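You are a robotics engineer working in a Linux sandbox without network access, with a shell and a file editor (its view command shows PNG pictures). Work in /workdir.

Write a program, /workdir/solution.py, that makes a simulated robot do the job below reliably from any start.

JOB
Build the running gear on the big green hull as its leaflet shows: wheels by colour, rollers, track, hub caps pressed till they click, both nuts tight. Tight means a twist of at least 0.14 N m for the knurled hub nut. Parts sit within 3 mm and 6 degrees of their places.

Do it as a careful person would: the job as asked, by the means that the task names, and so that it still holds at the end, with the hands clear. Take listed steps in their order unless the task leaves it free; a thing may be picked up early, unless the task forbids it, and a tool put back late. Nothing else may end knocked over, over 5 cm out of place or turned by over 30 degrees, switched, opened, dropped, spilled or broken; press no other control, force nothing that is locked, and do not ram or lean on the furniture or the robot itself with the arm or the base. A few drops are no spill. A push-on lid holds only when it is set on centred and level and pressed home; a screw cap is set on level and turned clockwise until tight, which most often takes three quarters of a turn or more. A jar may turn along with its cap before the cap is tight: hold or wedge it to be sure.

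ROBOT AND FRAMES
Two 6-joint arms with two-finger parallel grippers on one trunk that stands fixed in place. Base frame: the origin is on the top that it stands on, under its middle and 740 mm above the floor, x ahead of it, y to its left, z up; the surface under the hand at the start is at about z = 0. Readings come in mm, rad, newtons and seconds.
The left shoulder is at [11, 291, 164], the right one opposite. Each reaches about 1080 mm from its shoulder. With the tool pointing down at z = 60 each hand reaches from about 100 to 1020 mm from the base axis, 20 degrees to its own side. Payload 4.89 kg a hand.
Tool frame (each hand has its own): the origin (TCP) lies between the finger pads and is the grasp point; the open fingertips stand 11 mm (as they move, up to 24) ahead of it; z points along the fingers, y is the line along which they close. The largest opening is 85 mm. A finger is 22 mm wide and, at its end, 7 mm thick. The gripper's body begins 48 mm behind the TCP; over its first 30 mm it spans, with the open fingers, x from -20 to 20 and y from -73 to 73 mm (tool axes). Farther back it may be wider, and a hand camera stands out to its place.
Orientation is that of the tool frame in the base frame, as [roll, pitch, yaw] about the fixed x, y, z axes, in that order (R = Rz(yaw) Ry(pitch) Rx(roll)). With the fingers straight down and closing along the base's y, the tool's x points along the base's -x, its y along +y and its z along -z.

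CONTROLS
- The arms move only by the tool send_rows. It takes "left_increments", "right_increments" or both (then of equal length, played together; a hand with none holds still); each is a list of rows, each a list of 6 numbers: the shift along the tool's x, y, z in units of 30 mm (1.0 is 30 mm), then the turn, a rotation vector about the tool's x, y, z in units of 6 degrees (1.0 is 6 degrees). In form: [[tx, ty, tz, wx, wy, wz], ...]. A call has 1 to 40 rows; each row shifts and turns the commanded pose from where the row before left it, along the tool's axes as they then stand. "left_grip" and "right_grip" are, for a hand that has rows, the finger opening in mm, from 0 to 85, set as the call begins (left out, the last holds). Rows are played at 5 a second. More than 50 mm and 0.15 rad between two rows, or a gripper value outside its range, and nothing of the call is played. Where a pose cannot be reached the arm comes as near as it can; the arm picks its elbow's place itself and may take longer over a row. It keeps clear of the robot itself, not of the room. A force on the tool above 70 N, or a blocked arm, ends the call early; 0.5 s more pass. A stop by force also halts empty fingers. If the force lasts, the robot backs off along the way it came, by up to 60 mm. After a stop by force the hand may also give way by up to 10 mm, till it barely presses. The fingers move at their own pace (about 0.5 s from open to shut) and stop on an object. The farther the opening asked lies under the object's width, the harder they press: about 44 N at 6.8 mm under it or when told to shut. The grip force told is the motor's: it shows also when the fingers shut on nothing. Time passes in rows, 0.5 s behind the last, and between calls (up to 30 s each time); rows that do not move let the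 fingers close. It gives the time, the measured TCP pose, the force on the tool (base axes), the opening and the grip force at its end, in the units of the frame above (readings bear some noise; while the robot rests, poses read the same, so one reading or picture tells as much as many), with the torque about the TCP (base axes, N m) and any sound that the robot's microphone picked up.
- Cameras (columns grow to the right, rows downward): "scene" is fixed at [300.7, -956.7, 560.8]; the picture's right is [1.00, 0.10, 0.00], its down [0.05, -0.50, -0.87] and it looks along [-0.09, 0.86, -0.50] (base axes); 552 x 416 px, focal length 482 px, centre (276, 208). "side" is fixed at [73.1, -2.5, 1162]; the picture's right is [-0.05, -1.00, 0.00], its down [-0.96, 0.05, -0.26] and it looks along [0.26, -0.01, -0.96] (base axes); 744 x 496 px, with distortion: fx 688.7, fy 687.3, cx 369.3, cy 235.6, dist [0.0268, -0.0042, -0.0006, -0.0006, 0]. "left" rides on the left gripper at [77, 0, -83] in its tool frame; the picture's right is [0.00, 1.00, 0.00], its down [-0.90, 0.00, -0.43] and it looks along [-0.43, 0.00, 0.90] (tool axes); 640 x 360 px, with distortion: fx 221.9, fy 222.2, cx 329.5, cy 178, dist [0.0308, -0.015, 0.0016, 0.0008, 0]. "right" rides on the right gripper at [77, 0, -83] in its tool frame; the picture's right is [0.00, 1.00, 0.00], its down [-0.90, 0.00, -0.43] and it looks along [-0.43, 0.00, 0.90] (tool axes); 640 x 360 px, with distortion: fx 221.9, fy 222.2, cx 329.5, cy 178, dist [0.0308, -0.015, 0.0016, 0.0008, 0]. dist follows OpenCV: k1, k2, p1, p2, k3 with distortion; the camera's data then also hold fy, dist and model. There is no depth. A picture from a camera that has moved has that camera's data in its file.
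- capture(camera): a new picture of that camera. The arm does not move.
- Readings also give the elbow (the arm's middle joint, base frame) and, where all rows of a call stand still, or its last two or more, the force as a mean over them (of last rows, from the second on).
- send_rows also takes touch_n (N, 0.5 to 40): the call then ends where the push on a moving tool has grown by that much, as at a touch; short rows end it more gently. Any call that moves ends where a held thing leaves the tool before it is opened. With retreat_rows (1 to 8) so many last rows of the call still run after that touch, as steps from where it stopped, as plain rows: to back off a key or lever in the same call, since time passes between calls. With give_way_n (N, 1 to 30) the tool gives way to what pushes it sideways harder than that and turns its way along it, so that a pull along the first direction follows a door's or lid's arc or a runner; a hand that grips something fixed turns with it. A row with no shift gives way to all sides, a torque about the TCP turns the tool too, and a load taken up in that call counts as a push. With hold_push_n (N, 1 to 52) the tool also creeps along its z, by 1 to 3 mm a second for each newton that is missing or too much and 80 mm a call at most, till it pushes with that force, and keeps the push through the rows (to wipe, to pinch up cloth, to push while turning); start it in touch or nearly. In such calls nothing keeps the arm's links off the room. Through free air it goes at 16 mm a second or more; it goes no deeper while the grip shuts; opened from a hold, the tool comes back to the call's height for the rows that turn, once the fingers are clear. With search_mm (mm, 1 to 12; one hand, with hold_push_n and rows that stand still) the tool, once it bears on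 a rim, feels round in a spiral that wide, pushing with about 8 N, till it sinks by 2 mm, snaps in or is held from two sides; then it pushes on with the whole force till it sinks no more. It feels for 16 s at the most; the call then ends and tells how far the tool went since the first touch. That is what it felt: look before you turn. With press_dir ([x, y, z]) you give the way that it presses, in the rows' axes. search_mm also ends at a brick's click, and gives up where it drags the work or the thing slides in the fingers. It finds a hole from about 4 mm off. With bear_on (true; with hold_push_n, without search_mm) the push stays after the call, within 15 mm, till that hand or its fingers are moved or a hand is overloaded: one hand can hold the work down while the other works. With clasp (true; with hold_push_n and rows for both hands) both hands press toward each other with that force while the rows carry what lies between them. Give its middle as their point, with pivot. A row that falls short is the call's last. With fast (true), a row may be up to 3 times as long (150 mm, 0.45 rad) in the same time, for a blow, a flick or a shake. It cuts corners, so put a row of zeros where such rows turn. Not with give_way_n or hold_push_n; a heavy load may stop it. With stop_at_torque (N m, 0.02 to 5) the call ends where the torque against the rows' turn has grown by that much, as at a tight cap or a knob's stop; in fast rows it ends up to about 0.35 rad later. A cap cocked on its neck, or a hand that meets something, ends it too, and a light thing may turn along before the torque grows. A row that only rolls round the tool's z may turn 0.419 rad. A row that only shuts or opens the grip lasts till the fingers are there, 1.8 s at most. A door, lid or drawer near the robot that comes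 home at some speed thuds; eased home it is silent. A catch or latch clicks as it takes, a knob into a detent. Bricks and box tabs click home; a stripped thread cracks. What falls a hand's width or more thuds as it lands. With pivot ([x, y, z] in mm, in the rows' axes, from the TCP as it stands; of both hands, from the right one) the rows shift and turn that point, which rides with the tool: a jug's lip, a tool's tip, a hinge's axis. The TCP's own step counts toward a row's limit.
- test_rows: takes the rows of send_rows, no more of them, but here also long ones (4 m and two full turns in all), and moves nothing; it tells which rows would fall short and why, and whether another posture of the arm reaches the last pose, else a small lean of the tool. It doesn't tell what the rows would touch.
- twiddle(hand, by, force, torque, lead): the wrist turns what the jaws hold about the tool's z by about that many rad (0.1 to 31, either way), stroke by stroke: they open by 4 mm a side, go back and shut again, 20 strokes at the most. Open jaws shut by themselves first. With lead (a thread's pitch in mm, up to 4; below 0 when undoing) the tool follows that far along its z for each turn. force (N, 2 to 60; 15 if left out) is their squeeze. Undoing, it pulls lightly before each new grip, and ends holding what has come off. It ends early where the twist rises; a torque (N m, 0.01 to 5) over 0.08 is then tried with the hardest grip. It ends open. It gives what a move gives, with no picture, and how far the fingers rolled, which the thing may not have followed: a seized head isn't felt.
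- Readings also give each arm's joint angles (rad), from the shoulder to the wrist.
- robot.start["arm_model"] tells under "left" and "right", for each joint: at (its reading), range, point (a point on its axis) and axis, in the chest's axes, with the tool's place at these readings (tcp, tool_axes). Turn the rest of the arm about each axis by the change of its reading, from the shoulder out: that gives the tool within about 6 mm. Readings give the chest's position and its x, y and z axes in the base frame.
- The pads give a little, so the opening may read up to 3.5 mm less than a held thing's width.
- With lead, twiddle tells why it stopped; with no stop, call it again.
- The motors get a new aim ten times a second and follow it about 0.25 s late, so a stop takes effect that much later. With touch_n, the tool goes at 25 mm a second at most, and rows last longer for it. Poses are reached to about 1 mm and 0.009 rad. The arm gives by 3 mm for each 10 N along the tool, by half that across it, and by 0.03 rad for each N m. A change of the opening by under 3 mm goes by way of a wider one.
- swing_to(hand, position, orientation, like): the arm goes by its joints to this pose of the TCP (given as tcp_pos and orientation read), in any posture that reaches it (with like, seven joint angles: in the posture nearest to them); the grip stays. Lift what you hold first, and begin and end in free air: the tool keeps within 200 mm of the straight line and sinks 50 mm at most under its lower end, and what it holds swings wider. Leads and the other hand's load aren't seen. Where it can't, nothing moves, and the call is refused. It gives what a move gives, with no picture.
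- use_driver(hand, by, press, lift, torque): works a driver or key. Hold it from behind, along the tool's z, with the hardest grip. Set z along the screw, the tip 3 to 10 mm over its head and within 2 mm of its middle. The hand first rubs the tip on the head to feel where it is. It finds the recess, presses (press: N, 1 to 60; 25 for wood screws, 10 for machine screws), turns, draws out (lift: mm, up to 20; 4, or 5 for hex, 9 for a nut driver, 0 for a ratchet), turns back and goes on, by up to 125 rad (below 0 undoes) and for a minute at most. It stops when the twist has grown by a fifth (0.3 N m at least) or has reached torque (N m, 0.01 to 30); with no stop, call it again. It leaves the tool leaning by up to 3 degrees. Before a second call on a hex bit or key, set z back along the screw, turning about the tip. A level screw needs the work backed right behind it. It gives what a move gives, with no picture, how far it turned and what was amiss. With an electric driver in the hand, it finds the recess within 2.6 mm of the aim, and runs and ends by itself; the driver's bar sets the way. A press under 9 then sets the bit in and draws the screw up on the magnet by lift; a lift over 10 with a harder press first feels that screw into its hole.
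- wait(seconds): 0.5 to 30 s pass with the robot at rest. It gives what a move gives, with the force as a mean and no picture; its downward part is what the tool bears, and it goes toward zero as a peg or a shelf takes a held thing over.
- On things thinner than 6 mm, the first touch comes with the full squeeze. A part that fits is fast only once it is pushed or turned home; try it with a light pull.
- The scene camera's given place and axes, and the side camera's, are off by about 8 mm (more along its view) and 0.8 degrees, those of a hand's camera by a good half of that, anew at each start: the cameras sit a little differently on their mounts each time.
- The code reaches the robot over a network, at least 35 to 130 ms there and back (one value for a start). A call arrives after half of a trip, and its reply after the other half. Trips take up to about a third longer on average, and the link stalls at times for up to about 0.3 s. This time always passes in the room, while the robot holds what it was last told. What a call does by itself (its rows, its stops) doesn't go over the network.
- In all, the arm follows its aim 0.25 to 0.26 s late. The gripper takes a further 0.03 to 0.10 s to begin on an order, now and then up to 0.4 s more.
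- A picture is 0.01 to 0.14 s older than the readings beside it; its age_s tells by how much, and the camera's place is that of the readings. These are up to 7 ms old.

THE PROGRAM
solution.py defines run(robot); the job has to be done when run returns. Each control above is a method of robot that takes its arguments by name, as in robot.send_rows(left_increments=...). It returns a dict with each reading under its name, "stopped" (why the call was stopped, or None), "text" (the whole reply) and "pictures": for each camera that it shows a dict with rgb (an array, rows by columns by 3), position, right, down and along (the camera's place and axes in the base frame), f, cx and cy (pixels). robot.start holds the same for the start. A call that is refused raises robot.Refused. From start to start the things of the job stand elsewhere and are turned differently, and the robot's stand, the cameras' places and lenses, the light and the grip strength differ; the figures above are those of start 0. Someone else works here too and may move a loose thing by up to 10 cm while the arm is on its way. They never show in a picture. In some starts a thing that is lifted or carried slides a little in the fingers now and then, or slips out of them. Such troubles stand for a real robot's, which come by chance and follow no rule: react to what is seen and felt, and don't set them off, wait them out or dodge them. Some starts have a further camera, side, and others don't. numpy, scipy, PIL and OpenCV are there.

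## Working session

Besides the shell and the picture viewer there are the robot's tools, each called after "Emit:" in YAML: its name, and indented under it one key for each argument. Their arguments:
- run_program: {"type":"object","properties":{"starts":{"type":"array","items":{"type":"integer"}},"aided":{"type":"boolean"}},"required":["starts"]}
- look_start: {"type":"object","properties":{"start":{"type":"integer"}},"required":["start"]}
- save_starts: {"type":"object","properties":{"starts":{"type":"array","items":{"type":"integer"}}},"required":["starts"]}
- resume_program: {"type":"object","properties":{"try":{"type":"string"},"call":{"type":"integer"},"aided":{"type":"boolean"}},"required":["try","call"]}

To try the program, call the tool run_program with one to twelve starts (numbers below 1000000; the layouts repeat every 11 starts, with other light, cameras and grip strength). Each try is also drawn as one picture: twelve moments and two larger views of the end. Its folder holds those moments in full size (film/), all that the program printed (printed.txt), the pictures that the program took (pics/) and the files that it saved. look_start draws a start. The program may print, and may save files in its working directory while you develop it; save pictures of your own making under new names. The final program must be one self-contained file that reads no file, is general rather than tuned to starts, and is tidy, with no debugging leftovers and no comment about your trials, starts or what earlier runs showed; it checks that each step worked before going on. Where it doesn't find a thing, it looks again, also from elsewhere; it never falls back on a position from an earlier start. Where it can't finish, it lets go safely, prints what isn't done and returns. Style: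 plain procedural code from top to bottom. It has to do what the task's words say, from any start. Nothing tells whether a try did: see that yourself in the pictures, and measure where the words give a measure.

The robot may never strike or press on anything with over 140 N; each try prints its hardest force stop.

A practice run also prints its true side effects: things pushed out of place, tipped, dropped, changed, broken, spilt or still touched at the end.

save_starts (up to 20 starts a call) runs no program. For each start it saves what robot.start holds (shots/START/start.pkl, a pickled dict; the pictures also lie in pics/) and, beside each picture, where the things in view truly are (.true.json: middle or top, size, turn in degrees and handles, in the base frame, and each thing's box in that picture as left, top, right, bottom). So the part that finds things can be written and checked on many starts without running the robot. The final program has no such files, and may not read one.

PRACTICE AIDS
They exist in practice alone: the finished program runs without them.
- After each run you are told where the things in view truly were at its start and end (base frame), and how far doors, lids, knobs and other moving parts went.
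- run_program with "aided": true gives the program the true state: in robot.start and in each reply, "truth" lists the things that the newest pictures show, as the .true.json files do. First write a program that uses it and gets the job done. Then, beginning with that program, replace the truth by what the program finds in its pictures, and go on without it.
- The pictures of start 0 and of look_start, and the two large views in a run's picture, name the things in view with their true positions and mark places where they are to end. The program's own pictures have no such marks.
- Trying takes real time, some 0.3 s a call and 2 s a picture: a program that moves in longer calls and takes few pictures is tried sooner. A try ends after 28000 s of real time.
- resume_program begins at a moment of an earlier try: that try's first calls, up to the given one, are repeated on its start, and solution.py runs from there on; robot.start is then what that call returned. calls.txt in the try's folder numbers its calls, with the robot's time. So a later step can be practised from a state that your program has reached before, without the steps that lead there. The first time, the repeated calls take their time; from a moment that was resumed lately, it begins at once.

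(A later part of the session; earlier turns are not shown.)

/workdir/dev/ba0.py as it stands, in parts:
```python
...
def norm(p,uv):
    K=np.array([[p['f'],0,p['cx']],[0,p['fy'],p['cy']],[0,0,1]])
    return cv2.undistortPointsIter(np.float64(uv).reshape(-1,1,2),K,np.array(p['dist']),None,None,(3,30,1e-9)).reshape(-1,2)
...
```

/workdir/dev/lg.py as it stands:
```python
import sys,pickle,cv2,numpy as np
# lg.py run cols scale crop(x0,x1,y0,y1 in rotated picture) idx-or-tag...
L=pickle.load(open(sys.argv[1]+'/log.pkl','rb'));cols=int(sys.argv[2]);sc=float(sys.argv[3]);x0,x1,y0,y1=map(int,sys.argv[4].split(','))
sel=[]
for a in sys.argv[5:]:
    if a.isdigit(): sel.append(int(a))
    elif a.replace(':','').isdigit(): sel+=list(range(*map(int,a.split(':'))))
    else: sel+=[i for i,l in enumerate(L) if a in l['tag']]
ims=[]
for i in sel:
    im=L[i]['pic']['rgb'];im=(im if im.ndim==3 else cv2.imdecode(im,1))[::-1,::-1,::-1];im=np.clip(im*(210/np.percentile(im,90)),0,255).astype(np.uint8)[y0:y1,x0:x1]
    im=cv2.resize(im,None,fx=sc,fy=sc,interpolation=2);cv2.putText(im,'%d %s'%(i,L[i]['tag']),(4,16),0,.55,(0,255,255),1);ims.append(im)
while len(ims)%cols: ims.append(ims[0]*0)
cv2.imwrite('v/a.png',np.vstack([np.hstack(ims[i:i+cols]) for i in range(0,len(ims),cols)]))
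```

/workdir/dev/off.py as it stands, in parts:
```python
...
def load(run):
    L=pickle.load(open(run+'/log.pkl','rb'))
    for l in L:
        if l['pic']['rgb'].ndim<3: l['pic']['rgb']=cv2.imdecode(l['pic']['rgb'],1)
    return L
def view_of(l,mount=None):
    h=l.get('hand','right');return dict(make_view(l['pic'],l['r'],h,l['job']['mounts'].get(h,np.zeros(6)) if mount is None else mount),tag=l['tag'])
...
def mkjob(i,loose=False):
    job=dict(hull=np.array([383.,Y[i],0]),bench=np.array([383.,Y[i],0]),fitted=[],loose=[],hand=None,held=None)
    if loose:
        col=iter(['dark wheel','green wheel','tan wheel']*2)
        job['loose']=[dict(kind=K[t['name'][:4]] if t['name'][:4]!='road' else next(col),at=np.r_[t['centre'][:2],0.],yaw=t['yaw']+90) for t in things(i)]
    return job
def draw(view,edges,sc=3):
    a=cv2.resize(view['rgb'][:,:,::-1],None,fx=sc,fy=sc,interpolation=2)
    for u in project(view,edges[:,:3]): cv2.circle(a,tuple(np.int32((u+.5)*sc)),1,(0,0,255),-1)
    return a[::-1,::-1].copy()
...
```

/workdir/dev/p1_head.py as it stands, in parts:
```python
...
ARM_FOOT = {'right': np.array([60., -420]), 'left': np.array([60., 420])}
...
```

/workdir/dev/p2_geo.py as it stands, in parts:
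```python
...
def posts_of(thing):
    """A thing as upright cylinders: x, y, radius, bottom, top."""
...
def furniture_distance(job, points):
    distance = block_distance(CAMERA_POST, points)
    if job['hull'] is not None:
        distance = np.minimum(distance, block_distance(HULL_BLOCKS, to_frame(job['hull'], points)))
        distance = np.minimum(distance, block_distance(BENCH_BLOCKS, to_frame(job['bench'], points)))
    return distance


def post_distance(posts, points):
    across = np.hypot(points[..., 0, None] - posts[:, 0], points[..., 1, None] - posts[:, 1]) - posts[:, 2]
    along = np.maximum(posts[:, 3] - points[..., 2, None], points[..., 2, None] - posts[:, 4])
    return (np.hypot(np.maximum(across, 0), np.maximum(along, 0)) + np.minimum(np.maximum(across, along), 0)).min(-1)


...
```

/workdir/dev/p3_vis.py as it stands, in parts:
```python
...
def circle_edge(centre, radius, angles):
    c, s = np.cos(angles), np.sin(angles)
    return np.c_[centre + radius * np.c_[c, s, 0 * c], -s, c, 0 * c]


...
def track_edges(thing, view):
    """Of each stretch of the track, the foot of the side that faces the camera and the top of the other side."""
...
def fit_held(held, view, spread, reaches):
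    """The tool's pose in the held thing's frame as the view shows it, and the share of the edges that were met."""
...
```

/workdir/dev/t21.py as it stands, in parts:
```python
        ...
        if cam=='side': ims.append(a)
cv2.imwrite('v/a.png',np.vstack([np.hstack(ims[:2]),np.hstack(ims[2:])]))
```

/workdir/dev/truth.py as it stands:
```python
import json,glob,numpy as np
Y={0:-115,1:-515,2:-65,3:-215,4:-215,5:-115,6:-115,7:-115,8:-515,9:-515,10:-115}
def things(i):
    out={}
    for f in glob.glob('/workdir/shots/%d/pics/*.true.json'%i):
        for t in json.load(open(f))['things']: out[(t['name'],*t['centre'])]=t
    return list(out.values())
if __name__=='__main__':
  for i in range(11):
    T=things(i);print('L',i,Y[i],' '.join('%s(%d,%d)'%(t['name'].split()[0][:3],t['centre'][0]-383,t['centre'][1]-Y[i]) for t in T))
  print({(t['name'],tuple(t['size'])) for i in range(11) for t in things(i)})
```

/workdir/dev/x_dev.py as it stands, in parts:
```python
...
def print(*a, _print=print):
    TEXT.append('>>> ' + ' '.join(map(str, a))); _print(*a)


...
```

View /workdir/runs/011_start3/film.png

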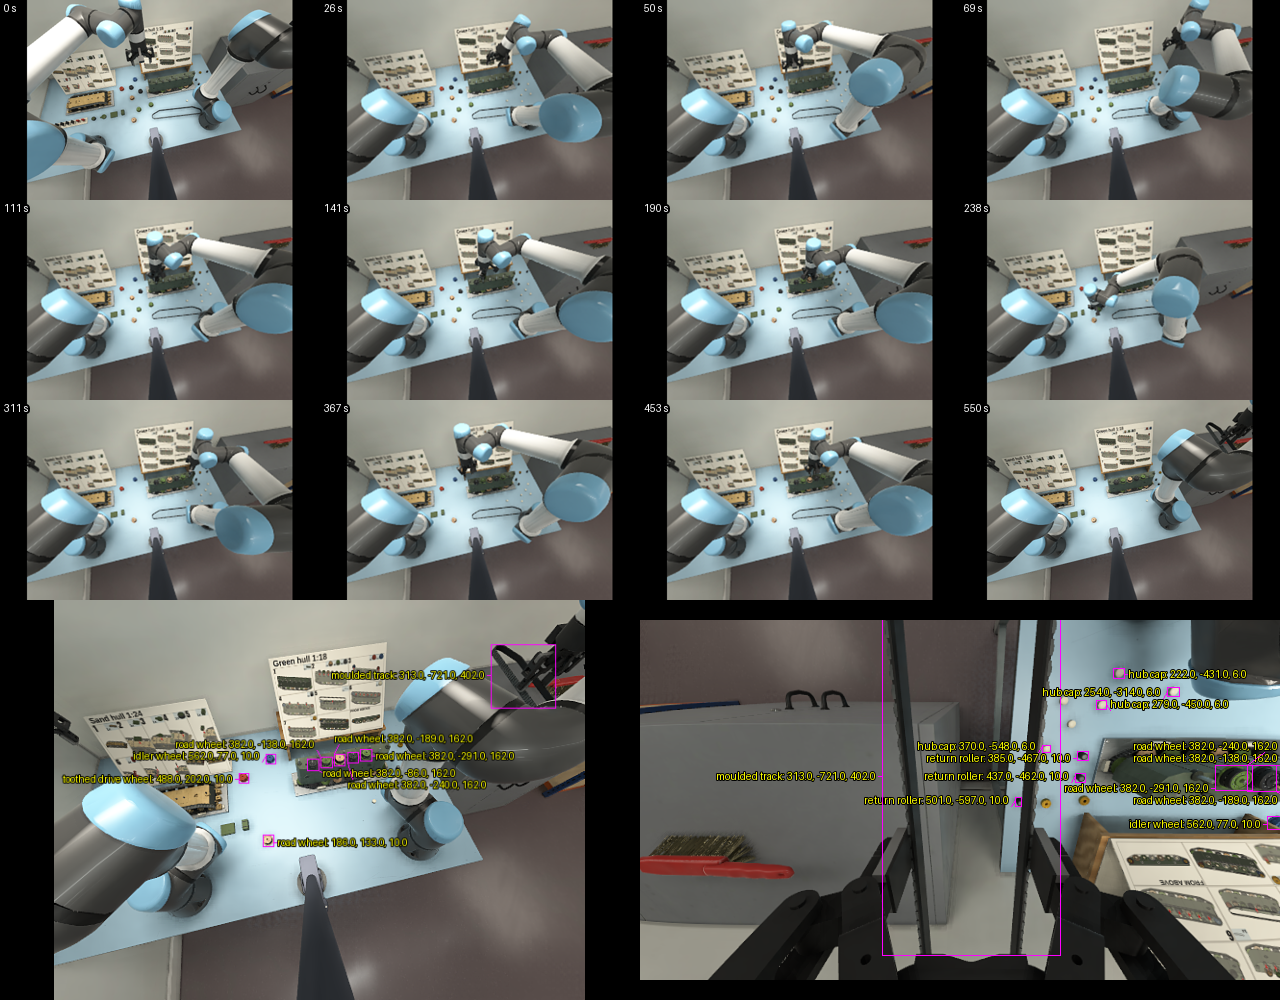

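```bash
cd /workdir && python3 dev/lg.py runs/011_start3 2 1.2 0,640,0,360 0:7; cat runs/011_start3/calls.txt | sed -n '355,410p' | tr '\n' ';'; python3 - <<'EOF'
import pickle
A=pickle.load(open('runs/010_start3/calls.pkl','rb'));B=pickle.load(open('runs/011_start3/calls.pkl','rb'))
print()
for n,name,k,r in A:
    if n==356: print(n,r['right_tcp_pos'],r['right_orientation'],r['time'])
for n,name,k,r in B[:32]: print(n,len(k.get('right_increments',[])),r['right_tcp_pos'],r['right_orientation'],r['right_ft_force'],r['right_moment'],r['right_finger_gap'],r['time'])
EOF
```

```text
355 485.7 s send_rows;356 487.0 s send_rows;357 487.2 s capture;358 488.0 s send_rows;359 488.1 s test_rows;360 490.5 s send_rows;361 490.6 s capture;362 493.8 s test_rows;363 497.8 s send_rows;364 497.9 s capture;365 501.1 s send_rows;366 502.8 s send_rows;367 502.9 s capture;368 504.7 s send_rows;369 505.0 s test_rows;370 505.4 s test_rows;371 505.5 s test_rows;372 505.8 s test_rows;373 505.9 s test_rows;374 506.3 s test_rows;375 512.8 s send_rows;376 513.8 s send_rows;377 513.9 s capture;378 515.4 s send_rows;379 516.6 s send_rows;380 517.8 s send_rows;381 518.9 s send_rows;382 520.1 s send_rows;383 523.4 s send_rows;384 524.8 s send_rows;385 525.8 s send_rows;386 525.8 s capture;387 527.4 s send_rows;388 528.6 s send_rows;389 529.8 s send_rows;390 532.2 s send_rows;391 533.6 s send_rows;392 534.6 s send_rows;393 534.6 s capture;394 536.4 s send_rows;395 537.5 s send_rows;396 538.7 s send_rows;397 539.9 s send_rows;398 541.0 s send_rows;399 543.3 s send_rows;400 544.5 s send_rows;401 545.4 s send_rows;402 545.5 s capture;403 545.7 s test_rows;404 549.5 s send_rows;
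356 [414.5, -317.2, 227.0] [3.14, -0.012, 3.136] 486.4
358 1 [415.5, -314.9, 241.1] [3.142, -0.004, 3.14] [0.4, -0.4, -0.3] [0.04, -0.03, 0.04] 23.9 488.0
360 9 [209.9, -205.0, 130.2] [3.138, -0.436, 3.042] [-0.3, 0.0, -0.3] [-0.02, -0.01, 0.0] 85.1 490.5
363 17 [176.4, -185.6, 82.6] [-3.142, -0.002, -1.674] [0.1, -0.8, 0.3] [-0.02, 0.01, -0.02] 85.1 497.8
365 8 [176.0, -186.7, 22.3] [-3.142, -0.002, -1.676] [-0.2, -1.0, 0.1] [-0.01, 0.03, -0.03] 85.1 501.1
366 2 [176.0, -186.6, 22.5] [-3.142, 0.0, -1.676] [-0.1, -0.6, -0.7] [0.01, -0.01, 0.0] 66.0 502.8
368 6 [177.9, -185.2, 83.5] [-3.129, 0.005, -1.64] [6.0, -0.5, -0.8] [0.18, -0.31, 1.07] 66.6 504.7
375 30 [391.0, -237.3, 212.7] [-3.115, 0.004, 1.581] [-6.5, -2.2, -0.4] [0.04, 0.28, 1.34] 67.6 512.8
376 2 [393.6, -230.6, 217.1] [-3.14, 0.005, 1.579] [-8.1, -3.3, -0.5] [-0.12, 0.37, 1.5] 68.3 513.8
378 2 [393.5, -229.2, 207.1] [-3.138, -0.011, 1.569] [-7.1, -1.4, -0.8] [0.01, 0.37, 1.44] 68.8 515.4
379 3 [394.0, -229.5, 206.9] [3.142, -0.002, 1.566] [-7.6, 0.3, -0.3] [0.04, 0.38, 1.44] 69.2 516.6
380 3 [394.7, -230.0, 207.4] [3.138, 0.0, 1.569] [-6.8, 0.3, -1.4] [0.01, 0.4, 1.36] 69.2 517.8
381 3 [394.4, -230.4, 207.2] [3.14, -0.003, 1.568] [-6.1, -0.1, -1.2] [-0.03, 0.34, 1.11] 69.2 518.9
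382 3 [393.7, -230.2, 208.0] [3.14, -0.002, 1.564] [-5.6, -1.6, -0.3] [0.01, 0.28, 1.02] 69.2 520.1
383 15 [394.2, -230.7, 190.8] [-3.141, -0.005, 1.572] [-2.2, -0.5, 0.3] [0.0, 0.09, 0.28] 69.2 523.4
384 4 [394.1, -230.9, 217.6] [3.142, -0.005, 1.574] [-1.5, 0.1, 0.2] [0.03, 0.1, 0.28] 69.2 524.8
385 2 [394.1, -229.9, 217.5] [3.142, -0.005, 1.574] [-1.5, 0.1, -1.0] [0.01, 0.05, 0.28] 69.2 525.8
387 3 [395.0, -229.1, 207.6] [-3.142, -0.007, 1.578] [-2.3, -0.6, -0.6] [0.04, 0.03, 0.41] 69.0 527.4
388 3 [395.3, -230.0, 207.5] [3.136, 0.002, 1.581] [-2.5, -0.7, -0.1] [0.05, 0.05, 0.4] 69.0 528.6
389 3 [395.0, -229.3, 206.4] [3.14, -0.002, 1.581] [-2.7, -1.4, 0.2] [0.11, 0.08, 0.53] 69.0 529.8
390 14 [394.0, -229.1, 195.6] [-3.142, -0.002, 1.585] [-1.9, -1.4, 0.9] [0.05, 0.02, 0.32] 69.0 532.2
391 4 [394.6, -229.4, 217.1] [-3.136, 0.0, 1.585] [-2.5, 0.2, -0.8] [-0.08, 0.13, 0.55] 68.7 533.6
392 2 [394.7, -228.7, 217.2] [-3.138, 0.002, 1.585] [-3.9, -2.0, -0.6] [0.03, 0.18, 0.85] 68.7 534.6
394 3 [395.8, -230.4, 207.7] [-3.14, -0.01, 1.59] [-5.4, 0.2, -0.6] [0.13, 0.16, 1.02] 68.7 536.4
395 3 [395.7, -229.9, 207.3] [-3.138, -0.002, 1.588] [-7.0, -0.9, 0.2] [0.07, 0.25, 1.29] 68.9 537.5
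396 3 [396.1, -230.1, 207.2] [3.14, 0.0, 1.588] [-7.6, 0.6, -0.1] [0.06, 0.25, 1.39] 68.9 538.7
397 3 [395.8, -230.2, 207.5] [3.142, 0.0, 1.581] [-7.3, -0.7, 0.1] [0.07, 0.22, 1.42] 68.9 539.9
398 3 [396.4, -230.0, 206.8] [-3.141, 0.0, 1.583] [-8.0, -2.4, -0.3] [0.05, 0.23, 1.5] 68.9 541.0
399 14 [396.8, -230.2, 198.6] [3.138, -0.004, 1.586] [-2.0, -0.5, 0.9] [0.02, 0.03, 0.34] 69.0 543.3
400 3 [396.6, -230.1, 216.8] [3.138, -0.003, 1.578] [0.3, 0.3, -1.0] [-0.02, 0.01, -0.03] 68.1 544.5
401 2 [396.6, -230.0, 217.6] [3.138, -0.003, 1.578] [-0.4, 0.3, -1.0] [-0.03, 0.03, -0.05] 68.1 545.4
404 16 [332.2, -721.3, 420.3] [3.142, -0.005, -3.14] [0.0, -0.3, -0.2] [0.02, 0.01, 0.02] 65.9 549.5
```

View /workdir/v/a.png

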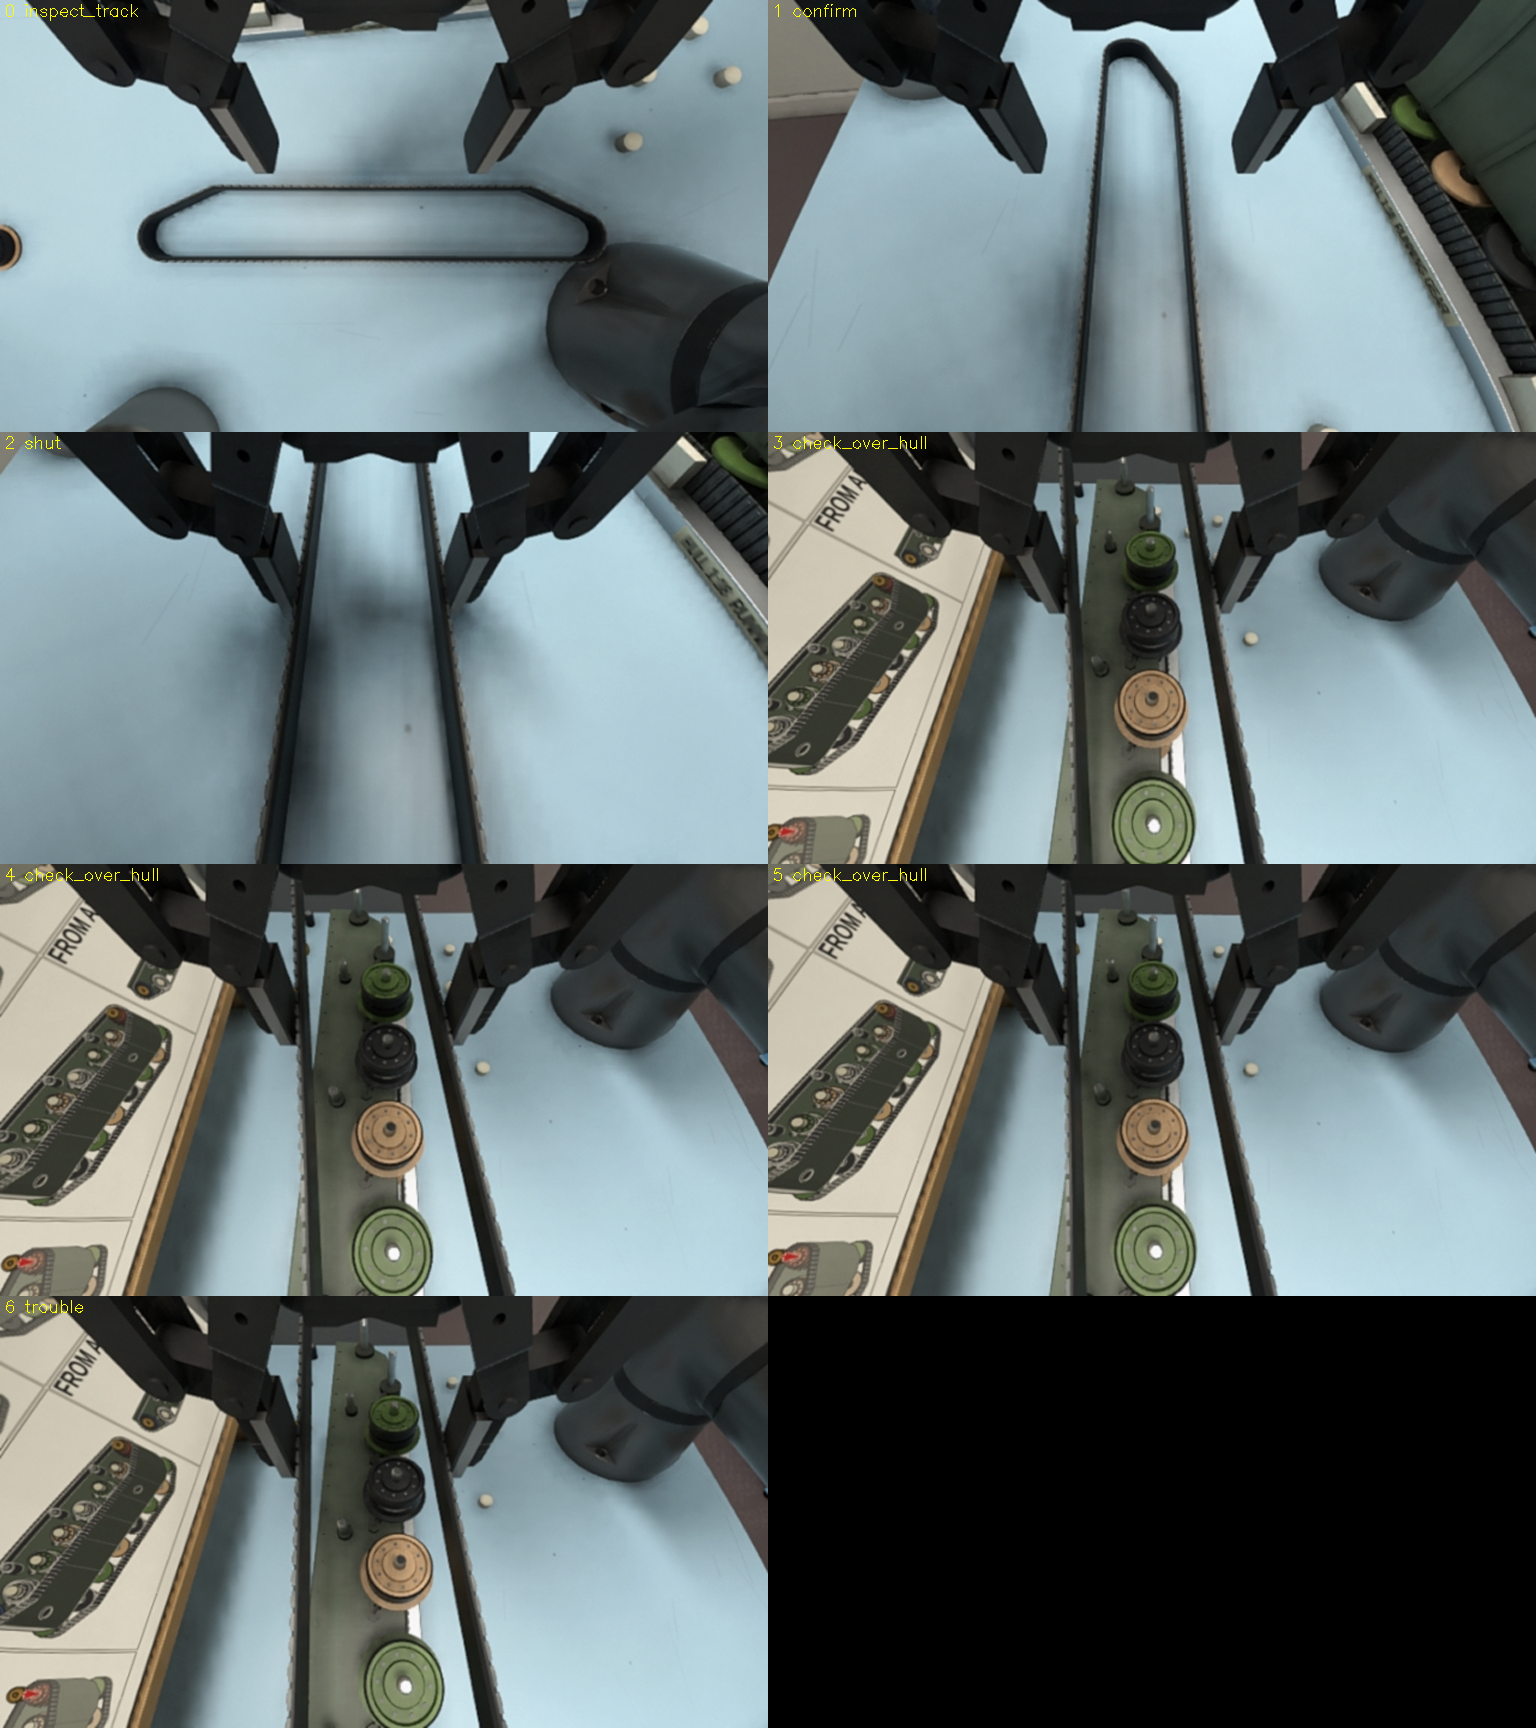

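```bash
cd /workdir && cat > dev/t23.py <<'EOF'
from off import *
L=load('runs/011_start3');v=view_of(L[0]);job=L[1]['job']
tr=[t for t in job['loose'] if t['kind']=='track'][0];print(tr)
E=[circle_edge([60,-420,z],r,np.radians(np.arange(0,360,3))) for z,r in((0,75),(100,60))]
a=draw(v,np.vstack(E+[track_edges(tr,v)]),2)
v=view_of(L[3]);E=[circle_edge([60,-420,z],r,np.radians(np.arange(0,360,3))) for z,r in((0,75),(100,60))]
held=L[3]['job']['held'];print(held)
b=draw(v,np.vstack(E),2)
for k in (2,3,4,5,6):
  v=view_of(L[k]);res=[]
  for p in range(-24,25,3):
    h=dict(held,pose=held['pose']+[0,0,0,0,p,0]);pose,met=fit_held(h,v,[1,1,3,2,3,1],(4,3,1.5));res.append((round(met,2),p,pose))
  print(k,max(res,key=lambda r:r[0]))
cv2.imwrite('v/a.png',np.vstack([a,b]))
for i in range(11):
    s=pickle.load(open('shots/%d/start.pkl'%i,'rb'));m=s['arm_model']
    j=mkjob(i,True);t=[t for t in j['loose'] if t['kind']=='track'][0];P=np.array(posts_of(t))[:,:3]
    oth=np.array([p for o in j['loose'] if o is not t for p in posts_of(o)])
    print(i,t['at'],t['yaw'],'foot R/L',[round(np.linalg.norm(P[:,:2]-ARM_FOOT[h],axis=1).min()) for h in ('right','left')],'furn %.0f'%furniture_distance(j,P+[0,0,10]).min(),'loose %.0f'%post_distance(oth,P+[0,0,5]).min(), m['right']['joints'][0]['point'] if 'joints' in m['right'] else list(m['right']))
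EOF
cd dev && sed -i "s#'runs/#'/workdir/runs/#; s#'v/a.png'#'/workdir/v/a.png'#; s#'shots/#'/workdir/shots/#" t23.py && python3 t23.py
```

```text
{'kind': 'track', 'at': array([ 175.12, -201.17,    0.  ]), 'yaw': np.float64(174.15341482024286), 'match': np.float32(0.90329623), 'range': np.float64(240.90971876888028)}
{'kind': 'track', 'source': {'kind': 'track', 'at': array([ 175.12, -201.17,    0.  ]), 'yaw': np.float64(174.15341482024286), 'match': np.float32(0.90329623), 'range': np.float64(240.90971876888028)}, 'pose': array([  0.  , -14.48,  22.3 , -90.  ,   0.11,   0.  ])}
2 (np.float64(0.78), 6, array([ -0.01, -14.49,  23.55, -90.13,   0.25,  -0.02]))
3 (np.float64(0.57), -3, array([ -0.14, -13.74,  23.5 , -90.91,  -5.02,   2.03]))
4 (np.float64(0.37), -12, array([  1.54, -15.1 ,  21.63, -90.59, -11.35,  -2.5 ]))
5 (np.float64(0.45), 24, array([  0.41, -14.48,  19.71, -91.69,  28.23,  -1.05]))
6 (np.float64(0.49), 18, array([  0.09, -14.48,  21.99, -90.9 ,  20.73,  -0.77]))
0 [ 226. -117.    0.] 12.0 foot R/L [231, 371] furn 52 loose 53 ['at', 'range', 'point', 'axis', 'slides', 'tcp', 'tool_axes']
1 [ 240. -513.    0.] -1.0 foot R/L [150, 764] furn 71 loose 43 ['at', 'range', 'point', 'axis', 'slides', 'tcp', 'tool_axes']
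2 [207. -57.   0.] 157.0 foot R/L [198, 353] furn 58 loose 47 ['at', 'range', 'point', 'axis', 'slides', 'tcp', 'tool_axes']
3 [ 175. -201.    0.] 174.0 foot R/L [78, 443] furn 89 loose 51 ['at', 'range', 'point', 'axis', 'slides', 'tcp', 'tool_axes']
4 [ 262. -200.    0.] -8.0 foot R/L [173, 488] furn 28 loose 45 ['at', 'range', 'point', 'axis', 'slides', 'tcp', 'tool_axes']
5 [207. -87.   0.] -20.0 foot R/L [173, 389] furn 48 loose 47 ['at', 'range', 'point', 'axis', 'slides', 'tcp', 'tool_axes']
6 [273. -90.   0.] 0.0 foot R/L [253, 384] furn 41 loose 36 ['at', 'range', 'point', 'axis', 'slides', 'tcp', 'tool_axes']
7 [ 280. -114.    0.] -2.0 foot R/L [240, 411] furn 28 loose 45 ['at', 'range', 'point', 'axis', 'slides', 'tcp', 'tool_axes']
8 [ 273. -477.    0.] -1.0 foot R/L [182, 738] furn 38 loose 32 ['at', 'range', 'point', 'axis', 'slides', 'tcp', 'tool_axes']
9 [ 231. -496.    0.] -4.0 foot R/L [144, 748] furn 71 loose 52 ['at', 'range', 'point', 'axis', 'slides', 'tcp', 'tool_axes']
10 [ 191. -191.    0.] -8.0 foot R/L [110, 450] furn 99 loose 60 ['at', 'range', 'point', 'axis', 'slides', 'tcp', 'tool_axes']
```

View /workdir/v/a.png

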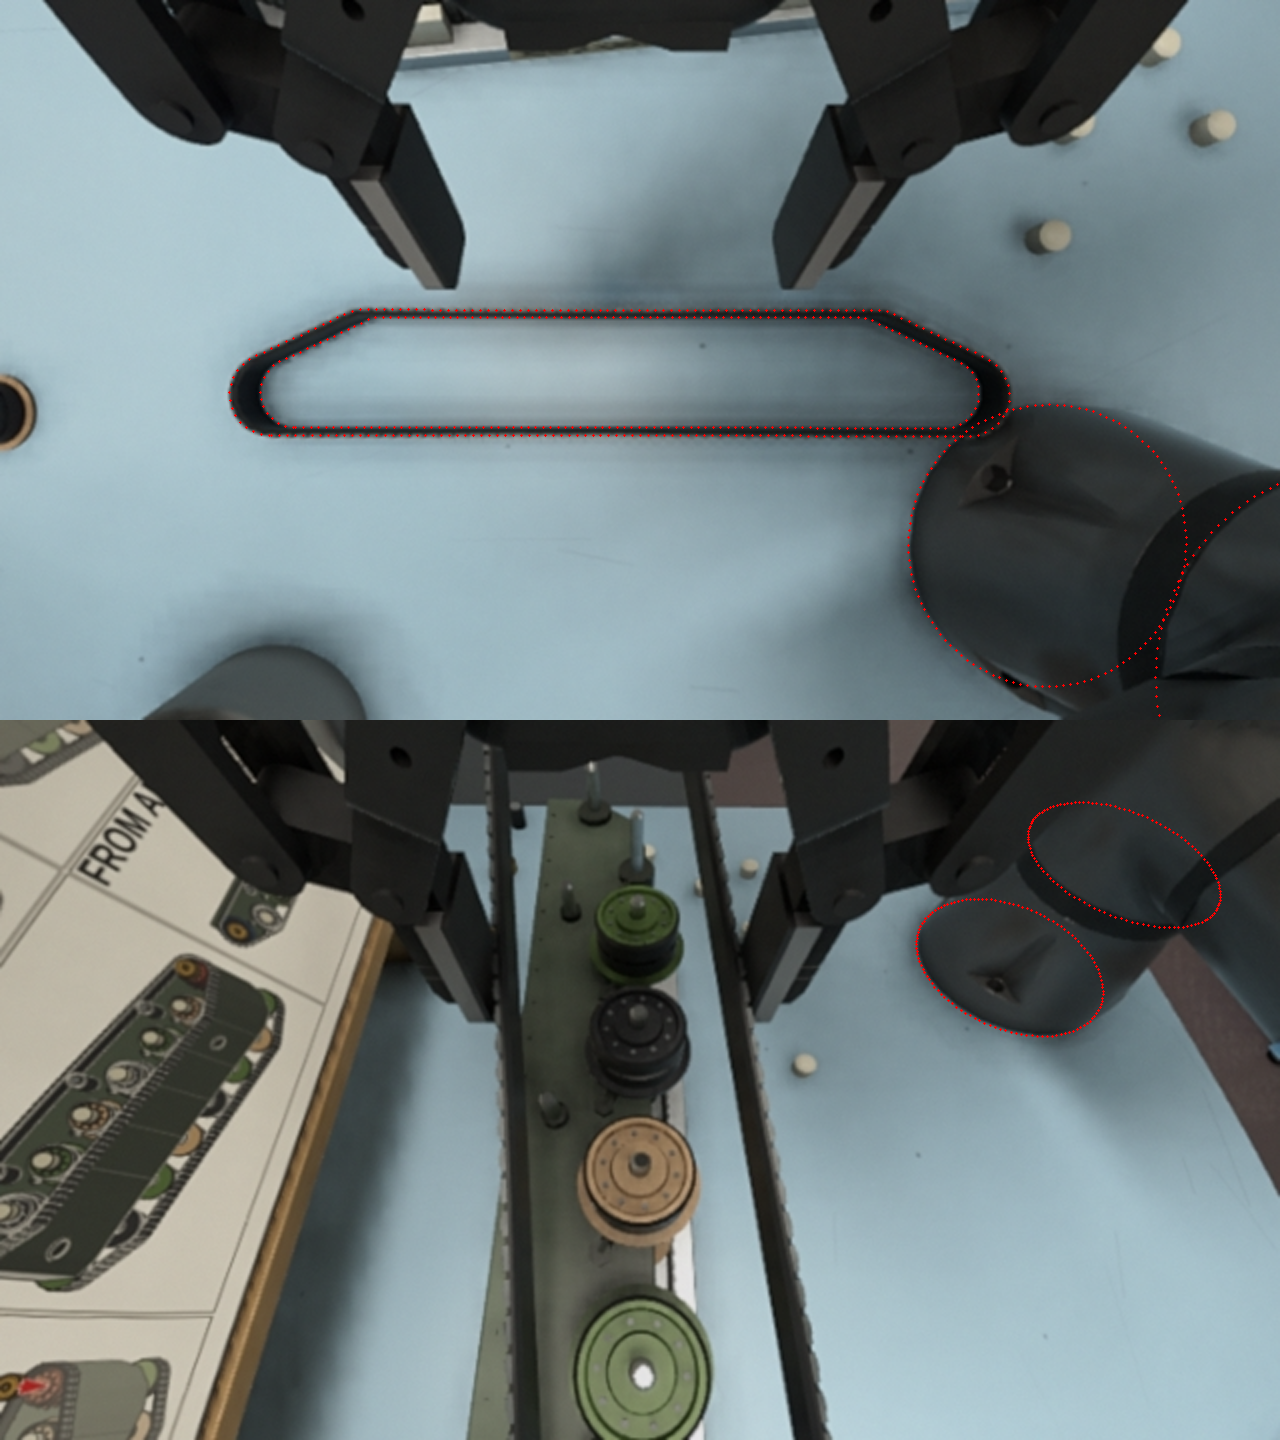

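```bash
cd /workdir && grep -v '^c[0-9]* test' runs/010_start3/log.txt | sed 's/M\[[^]]*\]//' | awk 'NR<=75' | cut -c1-190
```

```text
c2   ! None {'head pan, tilt': [-0.222, 1.11]}
c3   ! None {'head pan, tilt': [-0.222, 1.11]}
c5   ! None {'head pan, tilt': [-0.222, 1.11]}
c6   ! None {'head pan, tilt': [-0.222, 1.11]}
c9   ! None {'head pan, tilt': [-0.222, 1.11]}
c10   ! None {'head pan, tilt': [-0.222, 1.11]}
c13   ! None {'head pan, tilt': [-0.222, 1.11]}
c14   ! None {'head pan, tilt': [-0.222, 1.11]}
c16   ! None {'head pan, tilt': [-0.222, 1.11]}
c17   ! None {'head pan, tilt': [-0.222, 1.11]}
c20   ! None {'head pan, tilt': [-0.222, 1.11]}
c21   ! None {'head pan, tilt': [-0.222, 1.11]}
c24   ! None {'head pan, tilt': [-0.222, 1.11]}
c25   ! None {'head pan, tilt': [-0.222, 1.11]}
c28   ! None {'head pan, tilt': [-0.222, 1.11]}
c29   ! None {'head pan, tilt': [-0.222, 1.11]}
c32   ! None {'head pan, tilt': [-0.222, 1.11]}
c33   ! None {'head pan, tilt': [-0.222, 1.11]}
c36   ! None {'head pan, tilt': [-0.222, 1.11]}
c37   ! None {'head pan, tilt': [-0.222, 1.11]}
c40   ! None {'head pan, tilt': [-0.222, 1.11]}
c41   ! None {'head pan, tilt': [-0.222, 1.11]}
c44   ! None {'head pan, tilt': [-0.222, 1.11]}
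c45   ! None {'head pan, tilt': [-0.222, 1.11]}
c48   ! None {'head pan, tilt': [-0.222, 1.11]}
c49   ! None {'head pan, tilt': [-0.222, 1.11]}
c52   ! None {'head pan, tilt': [-0.222, 1.11]}
c53   ! None {'head pan, tilt': [-0.222, 1.11]}
c56   ! None {'head pan, tilt': [-0.222, 1.11]}
c57   ! None {'head pan, tilt': [-0.222, 1.11]}
c60   ! None {'head pan, tilt': [-0.222, 1.11]}
c61   ! None {'head pan, tilt': [-0.222, 1.11]}
c64   ! None {'head pan, tilt': [-0.222, 1.11]}
c65   ! None {'head pan, tilt': [-0.222, 1.11]}
c68   ! None {'head pan, tilt': [-0.222, 1.11]}
c69   ! None {'head pan, tilt': [-0.222, 1.11]}
c72   ! None {'head pan, tilt': [-0.222, 1.11]}
c73   ! None {'head pan, tilt': [-0.222, 1.11]}
c76   ! None {'head pan, tilt': [-0.222, 1.11]}
c77   ! None {'head pan, tilt': [-0.222, 1.11]}
c80   ! None {'head pan, tilt': [-0.222, 1.11]}
c81   ! None {'head pan, tilt': [-0.222, 1.11]}
c83   ! None {'head pan, tilt': [-0.222, 1.11]}
c84   ! None {'head pan, tilt': [-0.222, 1.11]}
c85   ! None {'head pan, tilt': [-0.222, 1.11]}
c85 t106 0 dark wheel shut F[-0.6, -0.8, 1.0]  g34.4 at=[484.5 120.4] choice=[0. 0. 0. 0.] room=27.22 len=60.00 hand=right 
c87   ! None {'head pan, tilt': [-0.222, 1.11]}
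c89   ! None {'head pan, tilt': [-0.222, 1.11]}
c90   ! None {'head pan, tilt': [-0.222, 1.11]}
c91 t111 0 dark wheel over F[0.2, -0.6, 0.7]  g33.9 dhull=[ 0. -0.  0.] share=0.77 dheld=[ 0.3  0.1  0.4 -0.   0.2 -0. ] met=0.66 
c92   ! None {'head pan, tilt': [-0.222, 1.11]}
c93   ! None {'head pan, tilt': [-0.222, 1.11]}
c93 t114 0 dark wheel set F[0.2, 0.3, 0.3]  g33.9 miss=[ 0.  -0.2 -0.1 -0.1  0.   0.2] 
c94   ! stopped in row 4 (right hand): the force on the tool changed by as much as was asked; the commanded pose now lies on the row's line, as far along as the tool got {'head pan, tilt': [
c94 t115 0 dark wheel touch F[0.4, 0.3, -0.3]  g33.9 foot=178.13 
c95   ! stopped in row 2 (right hand): it sank and bears again, or is held from two sides; the commanded pose is now the measured one {'the right tool went since the first touch': [-0.5, -1.
c95 t122 0 dark wheel search F[1.1, 2.3, 0.3]  g33.9 foot=152.73 
c95 t122 0 dark wheel done F[1.1, 2.3, 0.3]  g33.9 miss=[-0.3 -1.1  0.7 -0.  -0.3  0.6] 
c96   ! None {'head pan, tilt': [-0.222, 1.11]}
c97   ! None {'head pan, tilt': [-0.222, 1.11]}
c97 t124 1  left F[-0.2, 0.1, -0.3]  g42.2  
c100   ! None {'head pan, tilt': [-0.222, 1.11]}
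c101   ! None {'head pan, tilt': [-0.222, 1.11]}
c103   ! None {'head pan, tilt': [-0.222, 1.11]}
c104   ! None {'head pan, tilt': [-0.222, 1.11]}
c105   ! None {'head pan, tilt': [-0.222, 1.11]}
c106   ! None {'head pan, tilt': [-0.222, 1.11]}
c106 t136 1 green wheel shut F[-0.6, -0.9, -0.3]  g34.1 at=[284.3 -17.7] choice=[0. 0. 0. 0.] room=33.86 len=60.00 hand=right 
c108   ! None {'head pan, tilt': [-0.222, 1.11]}
c110   ! None {'head pan, tilt': [-0.222, 1.11]}
c111   ! None {'head pan, tilt': [-0.222, 1.11]}
c112 t142 1 green wheel over F[0.3, 0.6, -0.1]  g34.1 dhull=[-0.1 -0.3  0.2] share=0.88 dheld=[-0.7  0.   0.1  0.  -0.1  0. ] met=0.50 
c113   ! None {'head pan, tilt': [-0.222, 1.11]}
c113 t143 1 green wheel set F[-0.5, -0.1, -0.2]  g34.1 miss=[ 0.4 -0.1 -0.3  0.2 -0.2  0.2] 
c114   ! stopped in row 3 (right hand): the force on the tool changed by as much as was asked; the commanded pose now lies on the row's line, as far along as the tool got {'head pan, tilt': 
```

```bash
cd /workdir && cat > dev/sh.sh <<'EOF'
#!/bin/bash
grep -v '   ! \| test: ' /workdir/runs/$1/log.txt | sed 's/ M\[[^]]*\]//; s/  */ /g; s/\[ /[/g' | cut -c1-${2:-170}
EOF
chmod +x dev/sh.sh; dev/sh.sh 010_start3 | sed -n '28,50p'
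```

```text
c168 t235 4 left F[0.7, 0.4, -0.5] g42.5 
c175 t246 4 green wheel shut F[-0.2, 0.8, 0.0] g34.5 at=[264.9 84.2] choice=[0. 0. 0. 0.] room=44.65 len=60.00 hand=right 
c183 t254 4 green wheel over F[0.1, -0.4, -0.3] g33.8 dhull=[0.2 -0.5 0. ] share=0.77 dheld=[0. -0.1 -0.1 -0. 0.2 -0. ] met=0.68 
c188 t260 4 green wheel set F[0.5, 0.1, -1.0] g33.8 miss=[0.1 0.6 0.2 -0.1 -0. -0.1] 
c189 t262 4 green wheel touch F[0.8, -0.2, 0.3] g33.8 foot=152.45 
c189 t262 4 green wheel done F[0.8, -0.2, 0.3] g33.8 miss=[-0.3 0.2 0.4 -0.1 -0. -0.1] 
c191 t265 5 left F[0.3, -0.1, 0.1] g42.0 
c201 t280 5 tan wheel shut F[0.4, -0.6, -0.3] g34.5 at=[186.3 133. ] choice=[0. 0. 0. 0.] room=19.57 len=84.00 hand=right 
c209 t289 5 tan wheel over F[0.3, -0.2, -0.7] g34.5 dhull=[0.5 0.8 -0.3] share=0.78 dheld=[0.1 0. 0. -0. -0.2 -0. ] met=0.68 
c210 t291 5 tan wheel set F[0.7, 0.0, -0.8] g34.5 miss=[-0.2 0. 0.3 -0. 0.1 0.1] 
c211 t293 5 tan wheel touch F[0.2, -0.6, 0.1] g34.5 foot=160.18 
c214 t295 5 tan wheel over F[-0.6, -1.0, -0.4] g34.5 dhull=[-0.6 -0.2 0.3] share=0.72 dheld=[-0.1 0. 0.1 -0. -0.2 -0. ] met=0.70 
c219 t301 5 tan wheel set F[0.0, 0.6, -1.5] g34.5 miss=[0.2 -0.1 -0.3 -0. -0.4 -0.1] 
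c220 t303 5 tan wheel touch F[-0.2, 0.4, -0.7] g34.5 foot=178.03 
c221 t309 5 tan wheel search F[0.1, 2.4, 0.7] g34.5 foot=151.93 
c221 t309 5 tan wheel done F[0.1, 2.4, 0.7] g34.5 miss=[-0.3 -2.2 -0.1 0.1 -0.8 -0. ] 
c223 t312 6 left F[0.1, 0.1, -0.5] g43.2 
c235 t330 6 idler shut F[0.1, 0.1, -0.2] g34.6 at=[562.8 76.7] choice=[-40. -10. 0. 0.] room=19.05 len=60.00 hand=right 
>>> Trying again: the idler slipped out of the fingers.
c237 t332 6 idler trouble F[-0.2, -0.4, 0.9] g0.1 
c254 t352 6 idler shut F[-0.2, 0.6, 0.8] g34.3 at=[559.7 80.2] choice=[-40. 0. 0. 0.] room=9.63 len=84.00 hand=right 
c262 t359 6 idler over F[0.4, 0.7, -0.4] g34.3 dhull=[0.3 -1.5 0. ] share=0.69 dheld=[-0. -0. -0.4 0. 0.3 -0. ] met=0.65 
c263 t361 6 idler set F[-0.2, -0.1, -0.2] g34.3 miss=[-0.2 0.2 -0.2 0.1 0.1 0.1] 
```

```bash
cd /workdir && for d in runs/005_start{0,1,2,3,4,5,6,7,8,9,10} runs/004_start0 runs/006_start0; do echo $d $(stat -c %y $d/log.pkl | cut -c12-19) $(stat -c %y $d/film.png | cut -c12-19) $(stat -c %y $d/solution.py | cut -c12-19) $(ls $d/pics | wc -l) $(stat -c %y $d/pics/$(ls $d/pics | head -1) | cut -c12-19) $(tail -1 $d/calls.txt); done; cat dev/t20.py dev/t22.py; nproc
```

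```text
runs/005_start0 15:45:59 00:00:00 15:44:56 0 41 53.4 s capture
runs/005_start1 15:46:23 00:00:00 15:45:18 0 41 54.7 s capture
runs/005_start2 15:46:18 00:00:00 15:45:15 0 41 53.2 s capture
runs/005_start3 15:46:22 00:00:00 15:45:18 0 41 54.6 s capture
runs/005_start4 15:46:03 00:00:00 15:44:54 0 41 57.7 s capture
runs/005_start5 15:45:44 00:00:00 15:44:33 0 41 54.5 s capture
runs/005_start6 15:45:46 00:00:00 15:44:33 0 41 55.3 s capture
runs/005_start7 15:45:41 00:00:00 15:44:34 0 41 53.6 s capture
runs/005_start8 15:46:01 00:00:00 15:44:54 0 41 53.2 s capture
runs/005_start9 15:46:01 00:00:00 15:44:54 0 41 59.2 s capture
runs/005_start10 15:45:44 00:00:00 15:44:33 0 41 53.0 s capture
runs/004_start0 15:37:41 00:00:00 15:35:23 0 109 125.9 s capture
runs/006_start0 16:02:32 00:00:00 15:55:44 0 149 329.9 s capture
exec(open('dev/off.py').read())
from multiprocessing import Pool
def one(i):
    job=mkjob(i,1);out=''
    for th in job['loose']:
        t=time.time();g=plan_grasp(job,[th]);t=time.time()-t
        if not g or g['hand']=='left' or any(g['choice'][1:]) or g['length']>60: out+='%d %s %s %s %.1fs\n'%(i,th['kind'],th['at'][:2]-job['hull'][:2],g and (g['hand'],g['choice'],round(float(g['room']),1),float(g['length']),g['direction'][:3]),t)
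    return out
if __name__=='__main__': print(''.join(Pool(2).map(one,range(11))).replace('array',''))
exec(open('dev/off.py').read())
from multiprocessing import Pool
def why(job,hand,p,gap):
    o,inn,res=arm_balls(hand,p[None]);g=placed(p[None],gripper_balls(gap))[0];b=gripper_balls(gap)
    d=furniture_distance(job,g[:,:3])-g[:,3];do=furniture_distance(job,o[0,:,:3])-o[0,:,3];k=d.argmin()
    return 'res %.0f grip %.0f ball %s at %s | arm %.0f (%d) table %.0f'%(res[0],d[k],b[k],to_frame(job['hull'],g[k,:3]).round(),do.min(),do.argmin(),(g[b[:,3]>=8,2]-b[b[:,3]>=8,3]).min())
def one(a):
    i,p=a;job=mkjob(i,1);th=min(job['loose'],key=lambda t:np.linalg.norm(t['at'][:2]-[383,Y[i]]-p));shape=SHAPE_OF[th['kind']];out='%d %s %s'%(i,shape,p)
    for hand in ('right','left'):
        ch=all_of(np.arange(-180,250,5.)*(1 if hand=='right' else -1),np.arange(-60,86,5.),[0],[0]);q=grasp_poses(th,ch);gap=WIDTH[shape]+10
        c=np.concatenate([clearance(job,hand,p,gap,th) for p in np.array_split(q,30)]);res=[]
        for k in np.argsort(-c)[:60]:
            d,l,r=way_out(job,hand,q[k],gap,th);res.append((round(float(r),1),round(float(c[k]),1),ch[k,:2].astype(int).tolist()))
        out+='\n   %s %s\n      %s'%(hand,sorted(res,reverse=True)[:4],res[:3])
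        k=np.argmin(abs(ch[:,0]-90*np.sign(p[1]))+abs(ch[:,1]-75));out+='\n      '+why(job,hand,q[k],gap)
    return out
if __name__=='__main__':
    print('\n'.join(Pool(2).map(one,[(0,(124,157)),(0,(97,-138)),(7,(131,164)),(4,(133,-164)),(10,(127,-172))])))
2ls: cannot access 'runs/005_start0/pics': No such file or directory
ls: cannot access 'runs/005_start0/pics': No such file or directory
stat: cannot statx 'runs/005_start0/pics/': No such file or directory
ls: cannot access 'runs/005_start1/pics': No such file or directory
ls: cannot access 'runs/005_start1/pics': No such file or directory
stat: cannot statx 'runs/005_start1/pics/': No such file or directory
ls: cannot access 'runs/005_start2/pics': No such file or directory
ls: cannot access 'runs/005_start2/pics': No such file or directory
stat: cannot statx 'runs/005_start2/pics/': No such file or directory
ls: cannot access 'runs/005_start3/pics': No such file or directory
ls: cannot access 'runs/005_start3/pics': No such file or directory
stat: cannot statx 'runs/005_start3/pics/': No such file or directory
ls: cannot access 'runs/005_start4/pics': No such file or directory
ls: cannot access 'runs/005_start4/pics': No such file or directory
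stat: cannot statx 'runs/005_start4/pics/': No such file or directory
ls: cannot access 'runs/005_start5/pics': No such file or directory
ls: cannot access 'runs/005_start5/pics': No such file or directory
stat: cannot statx 'runs/005_start5/pics/': No such file or directory
ls: cannot access 'runs/005_start6/pics': No such file or directory
ls: cannot access 'runs/005_start6/pics': No such file or directory
stat: cannot statx 'runs/005_start6/pics/': No such file or directory
ls: cannot access 'runs/005_start7/pics': No such file or directory
ls: cannot access 'runs/005_start7/pics': No such file or directory
stat: cannot statx 'runs/005_start7/pics/': No such file or directory
ls: cannot access 'runs/005_start8/pics': No such file or directory
ls: cannot access 'runs/005_start8/pics': No such file or directory
stat: cannot statx 'runs/005_start8/pics/': No such file or directory
ls: cannot access 'runs/005_start9/pics': No such file or directory
ls: cannot access 'runs/005_start9/pics': No such file or directory
stat: cannot statx 'runs/005_start9/pics/': No such file or directory
ls: cannot access 'runs/005_start10/pics': No such file or directory
ls: cannot access 'runs/005_start10/pics': No such file or directory
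stat: cannot statx 'runs/005_start10/pics/': No such file or directory
ls: cannot access 'runs/004_start0/pics': No such file or directory
ls: cannot access 'runs/004_start0/pics': No such file or directory
stat: cannot statx 'runs/004_start0/pics/': No such file or directory
ls: cannot access 'runs/006_start0/pics': No such file or directory
ls: cannot access 'runs/006_start0/pics': No such file or directory
stat: cannot statx 'runs/006_start0/pics/': No such file or directory
```

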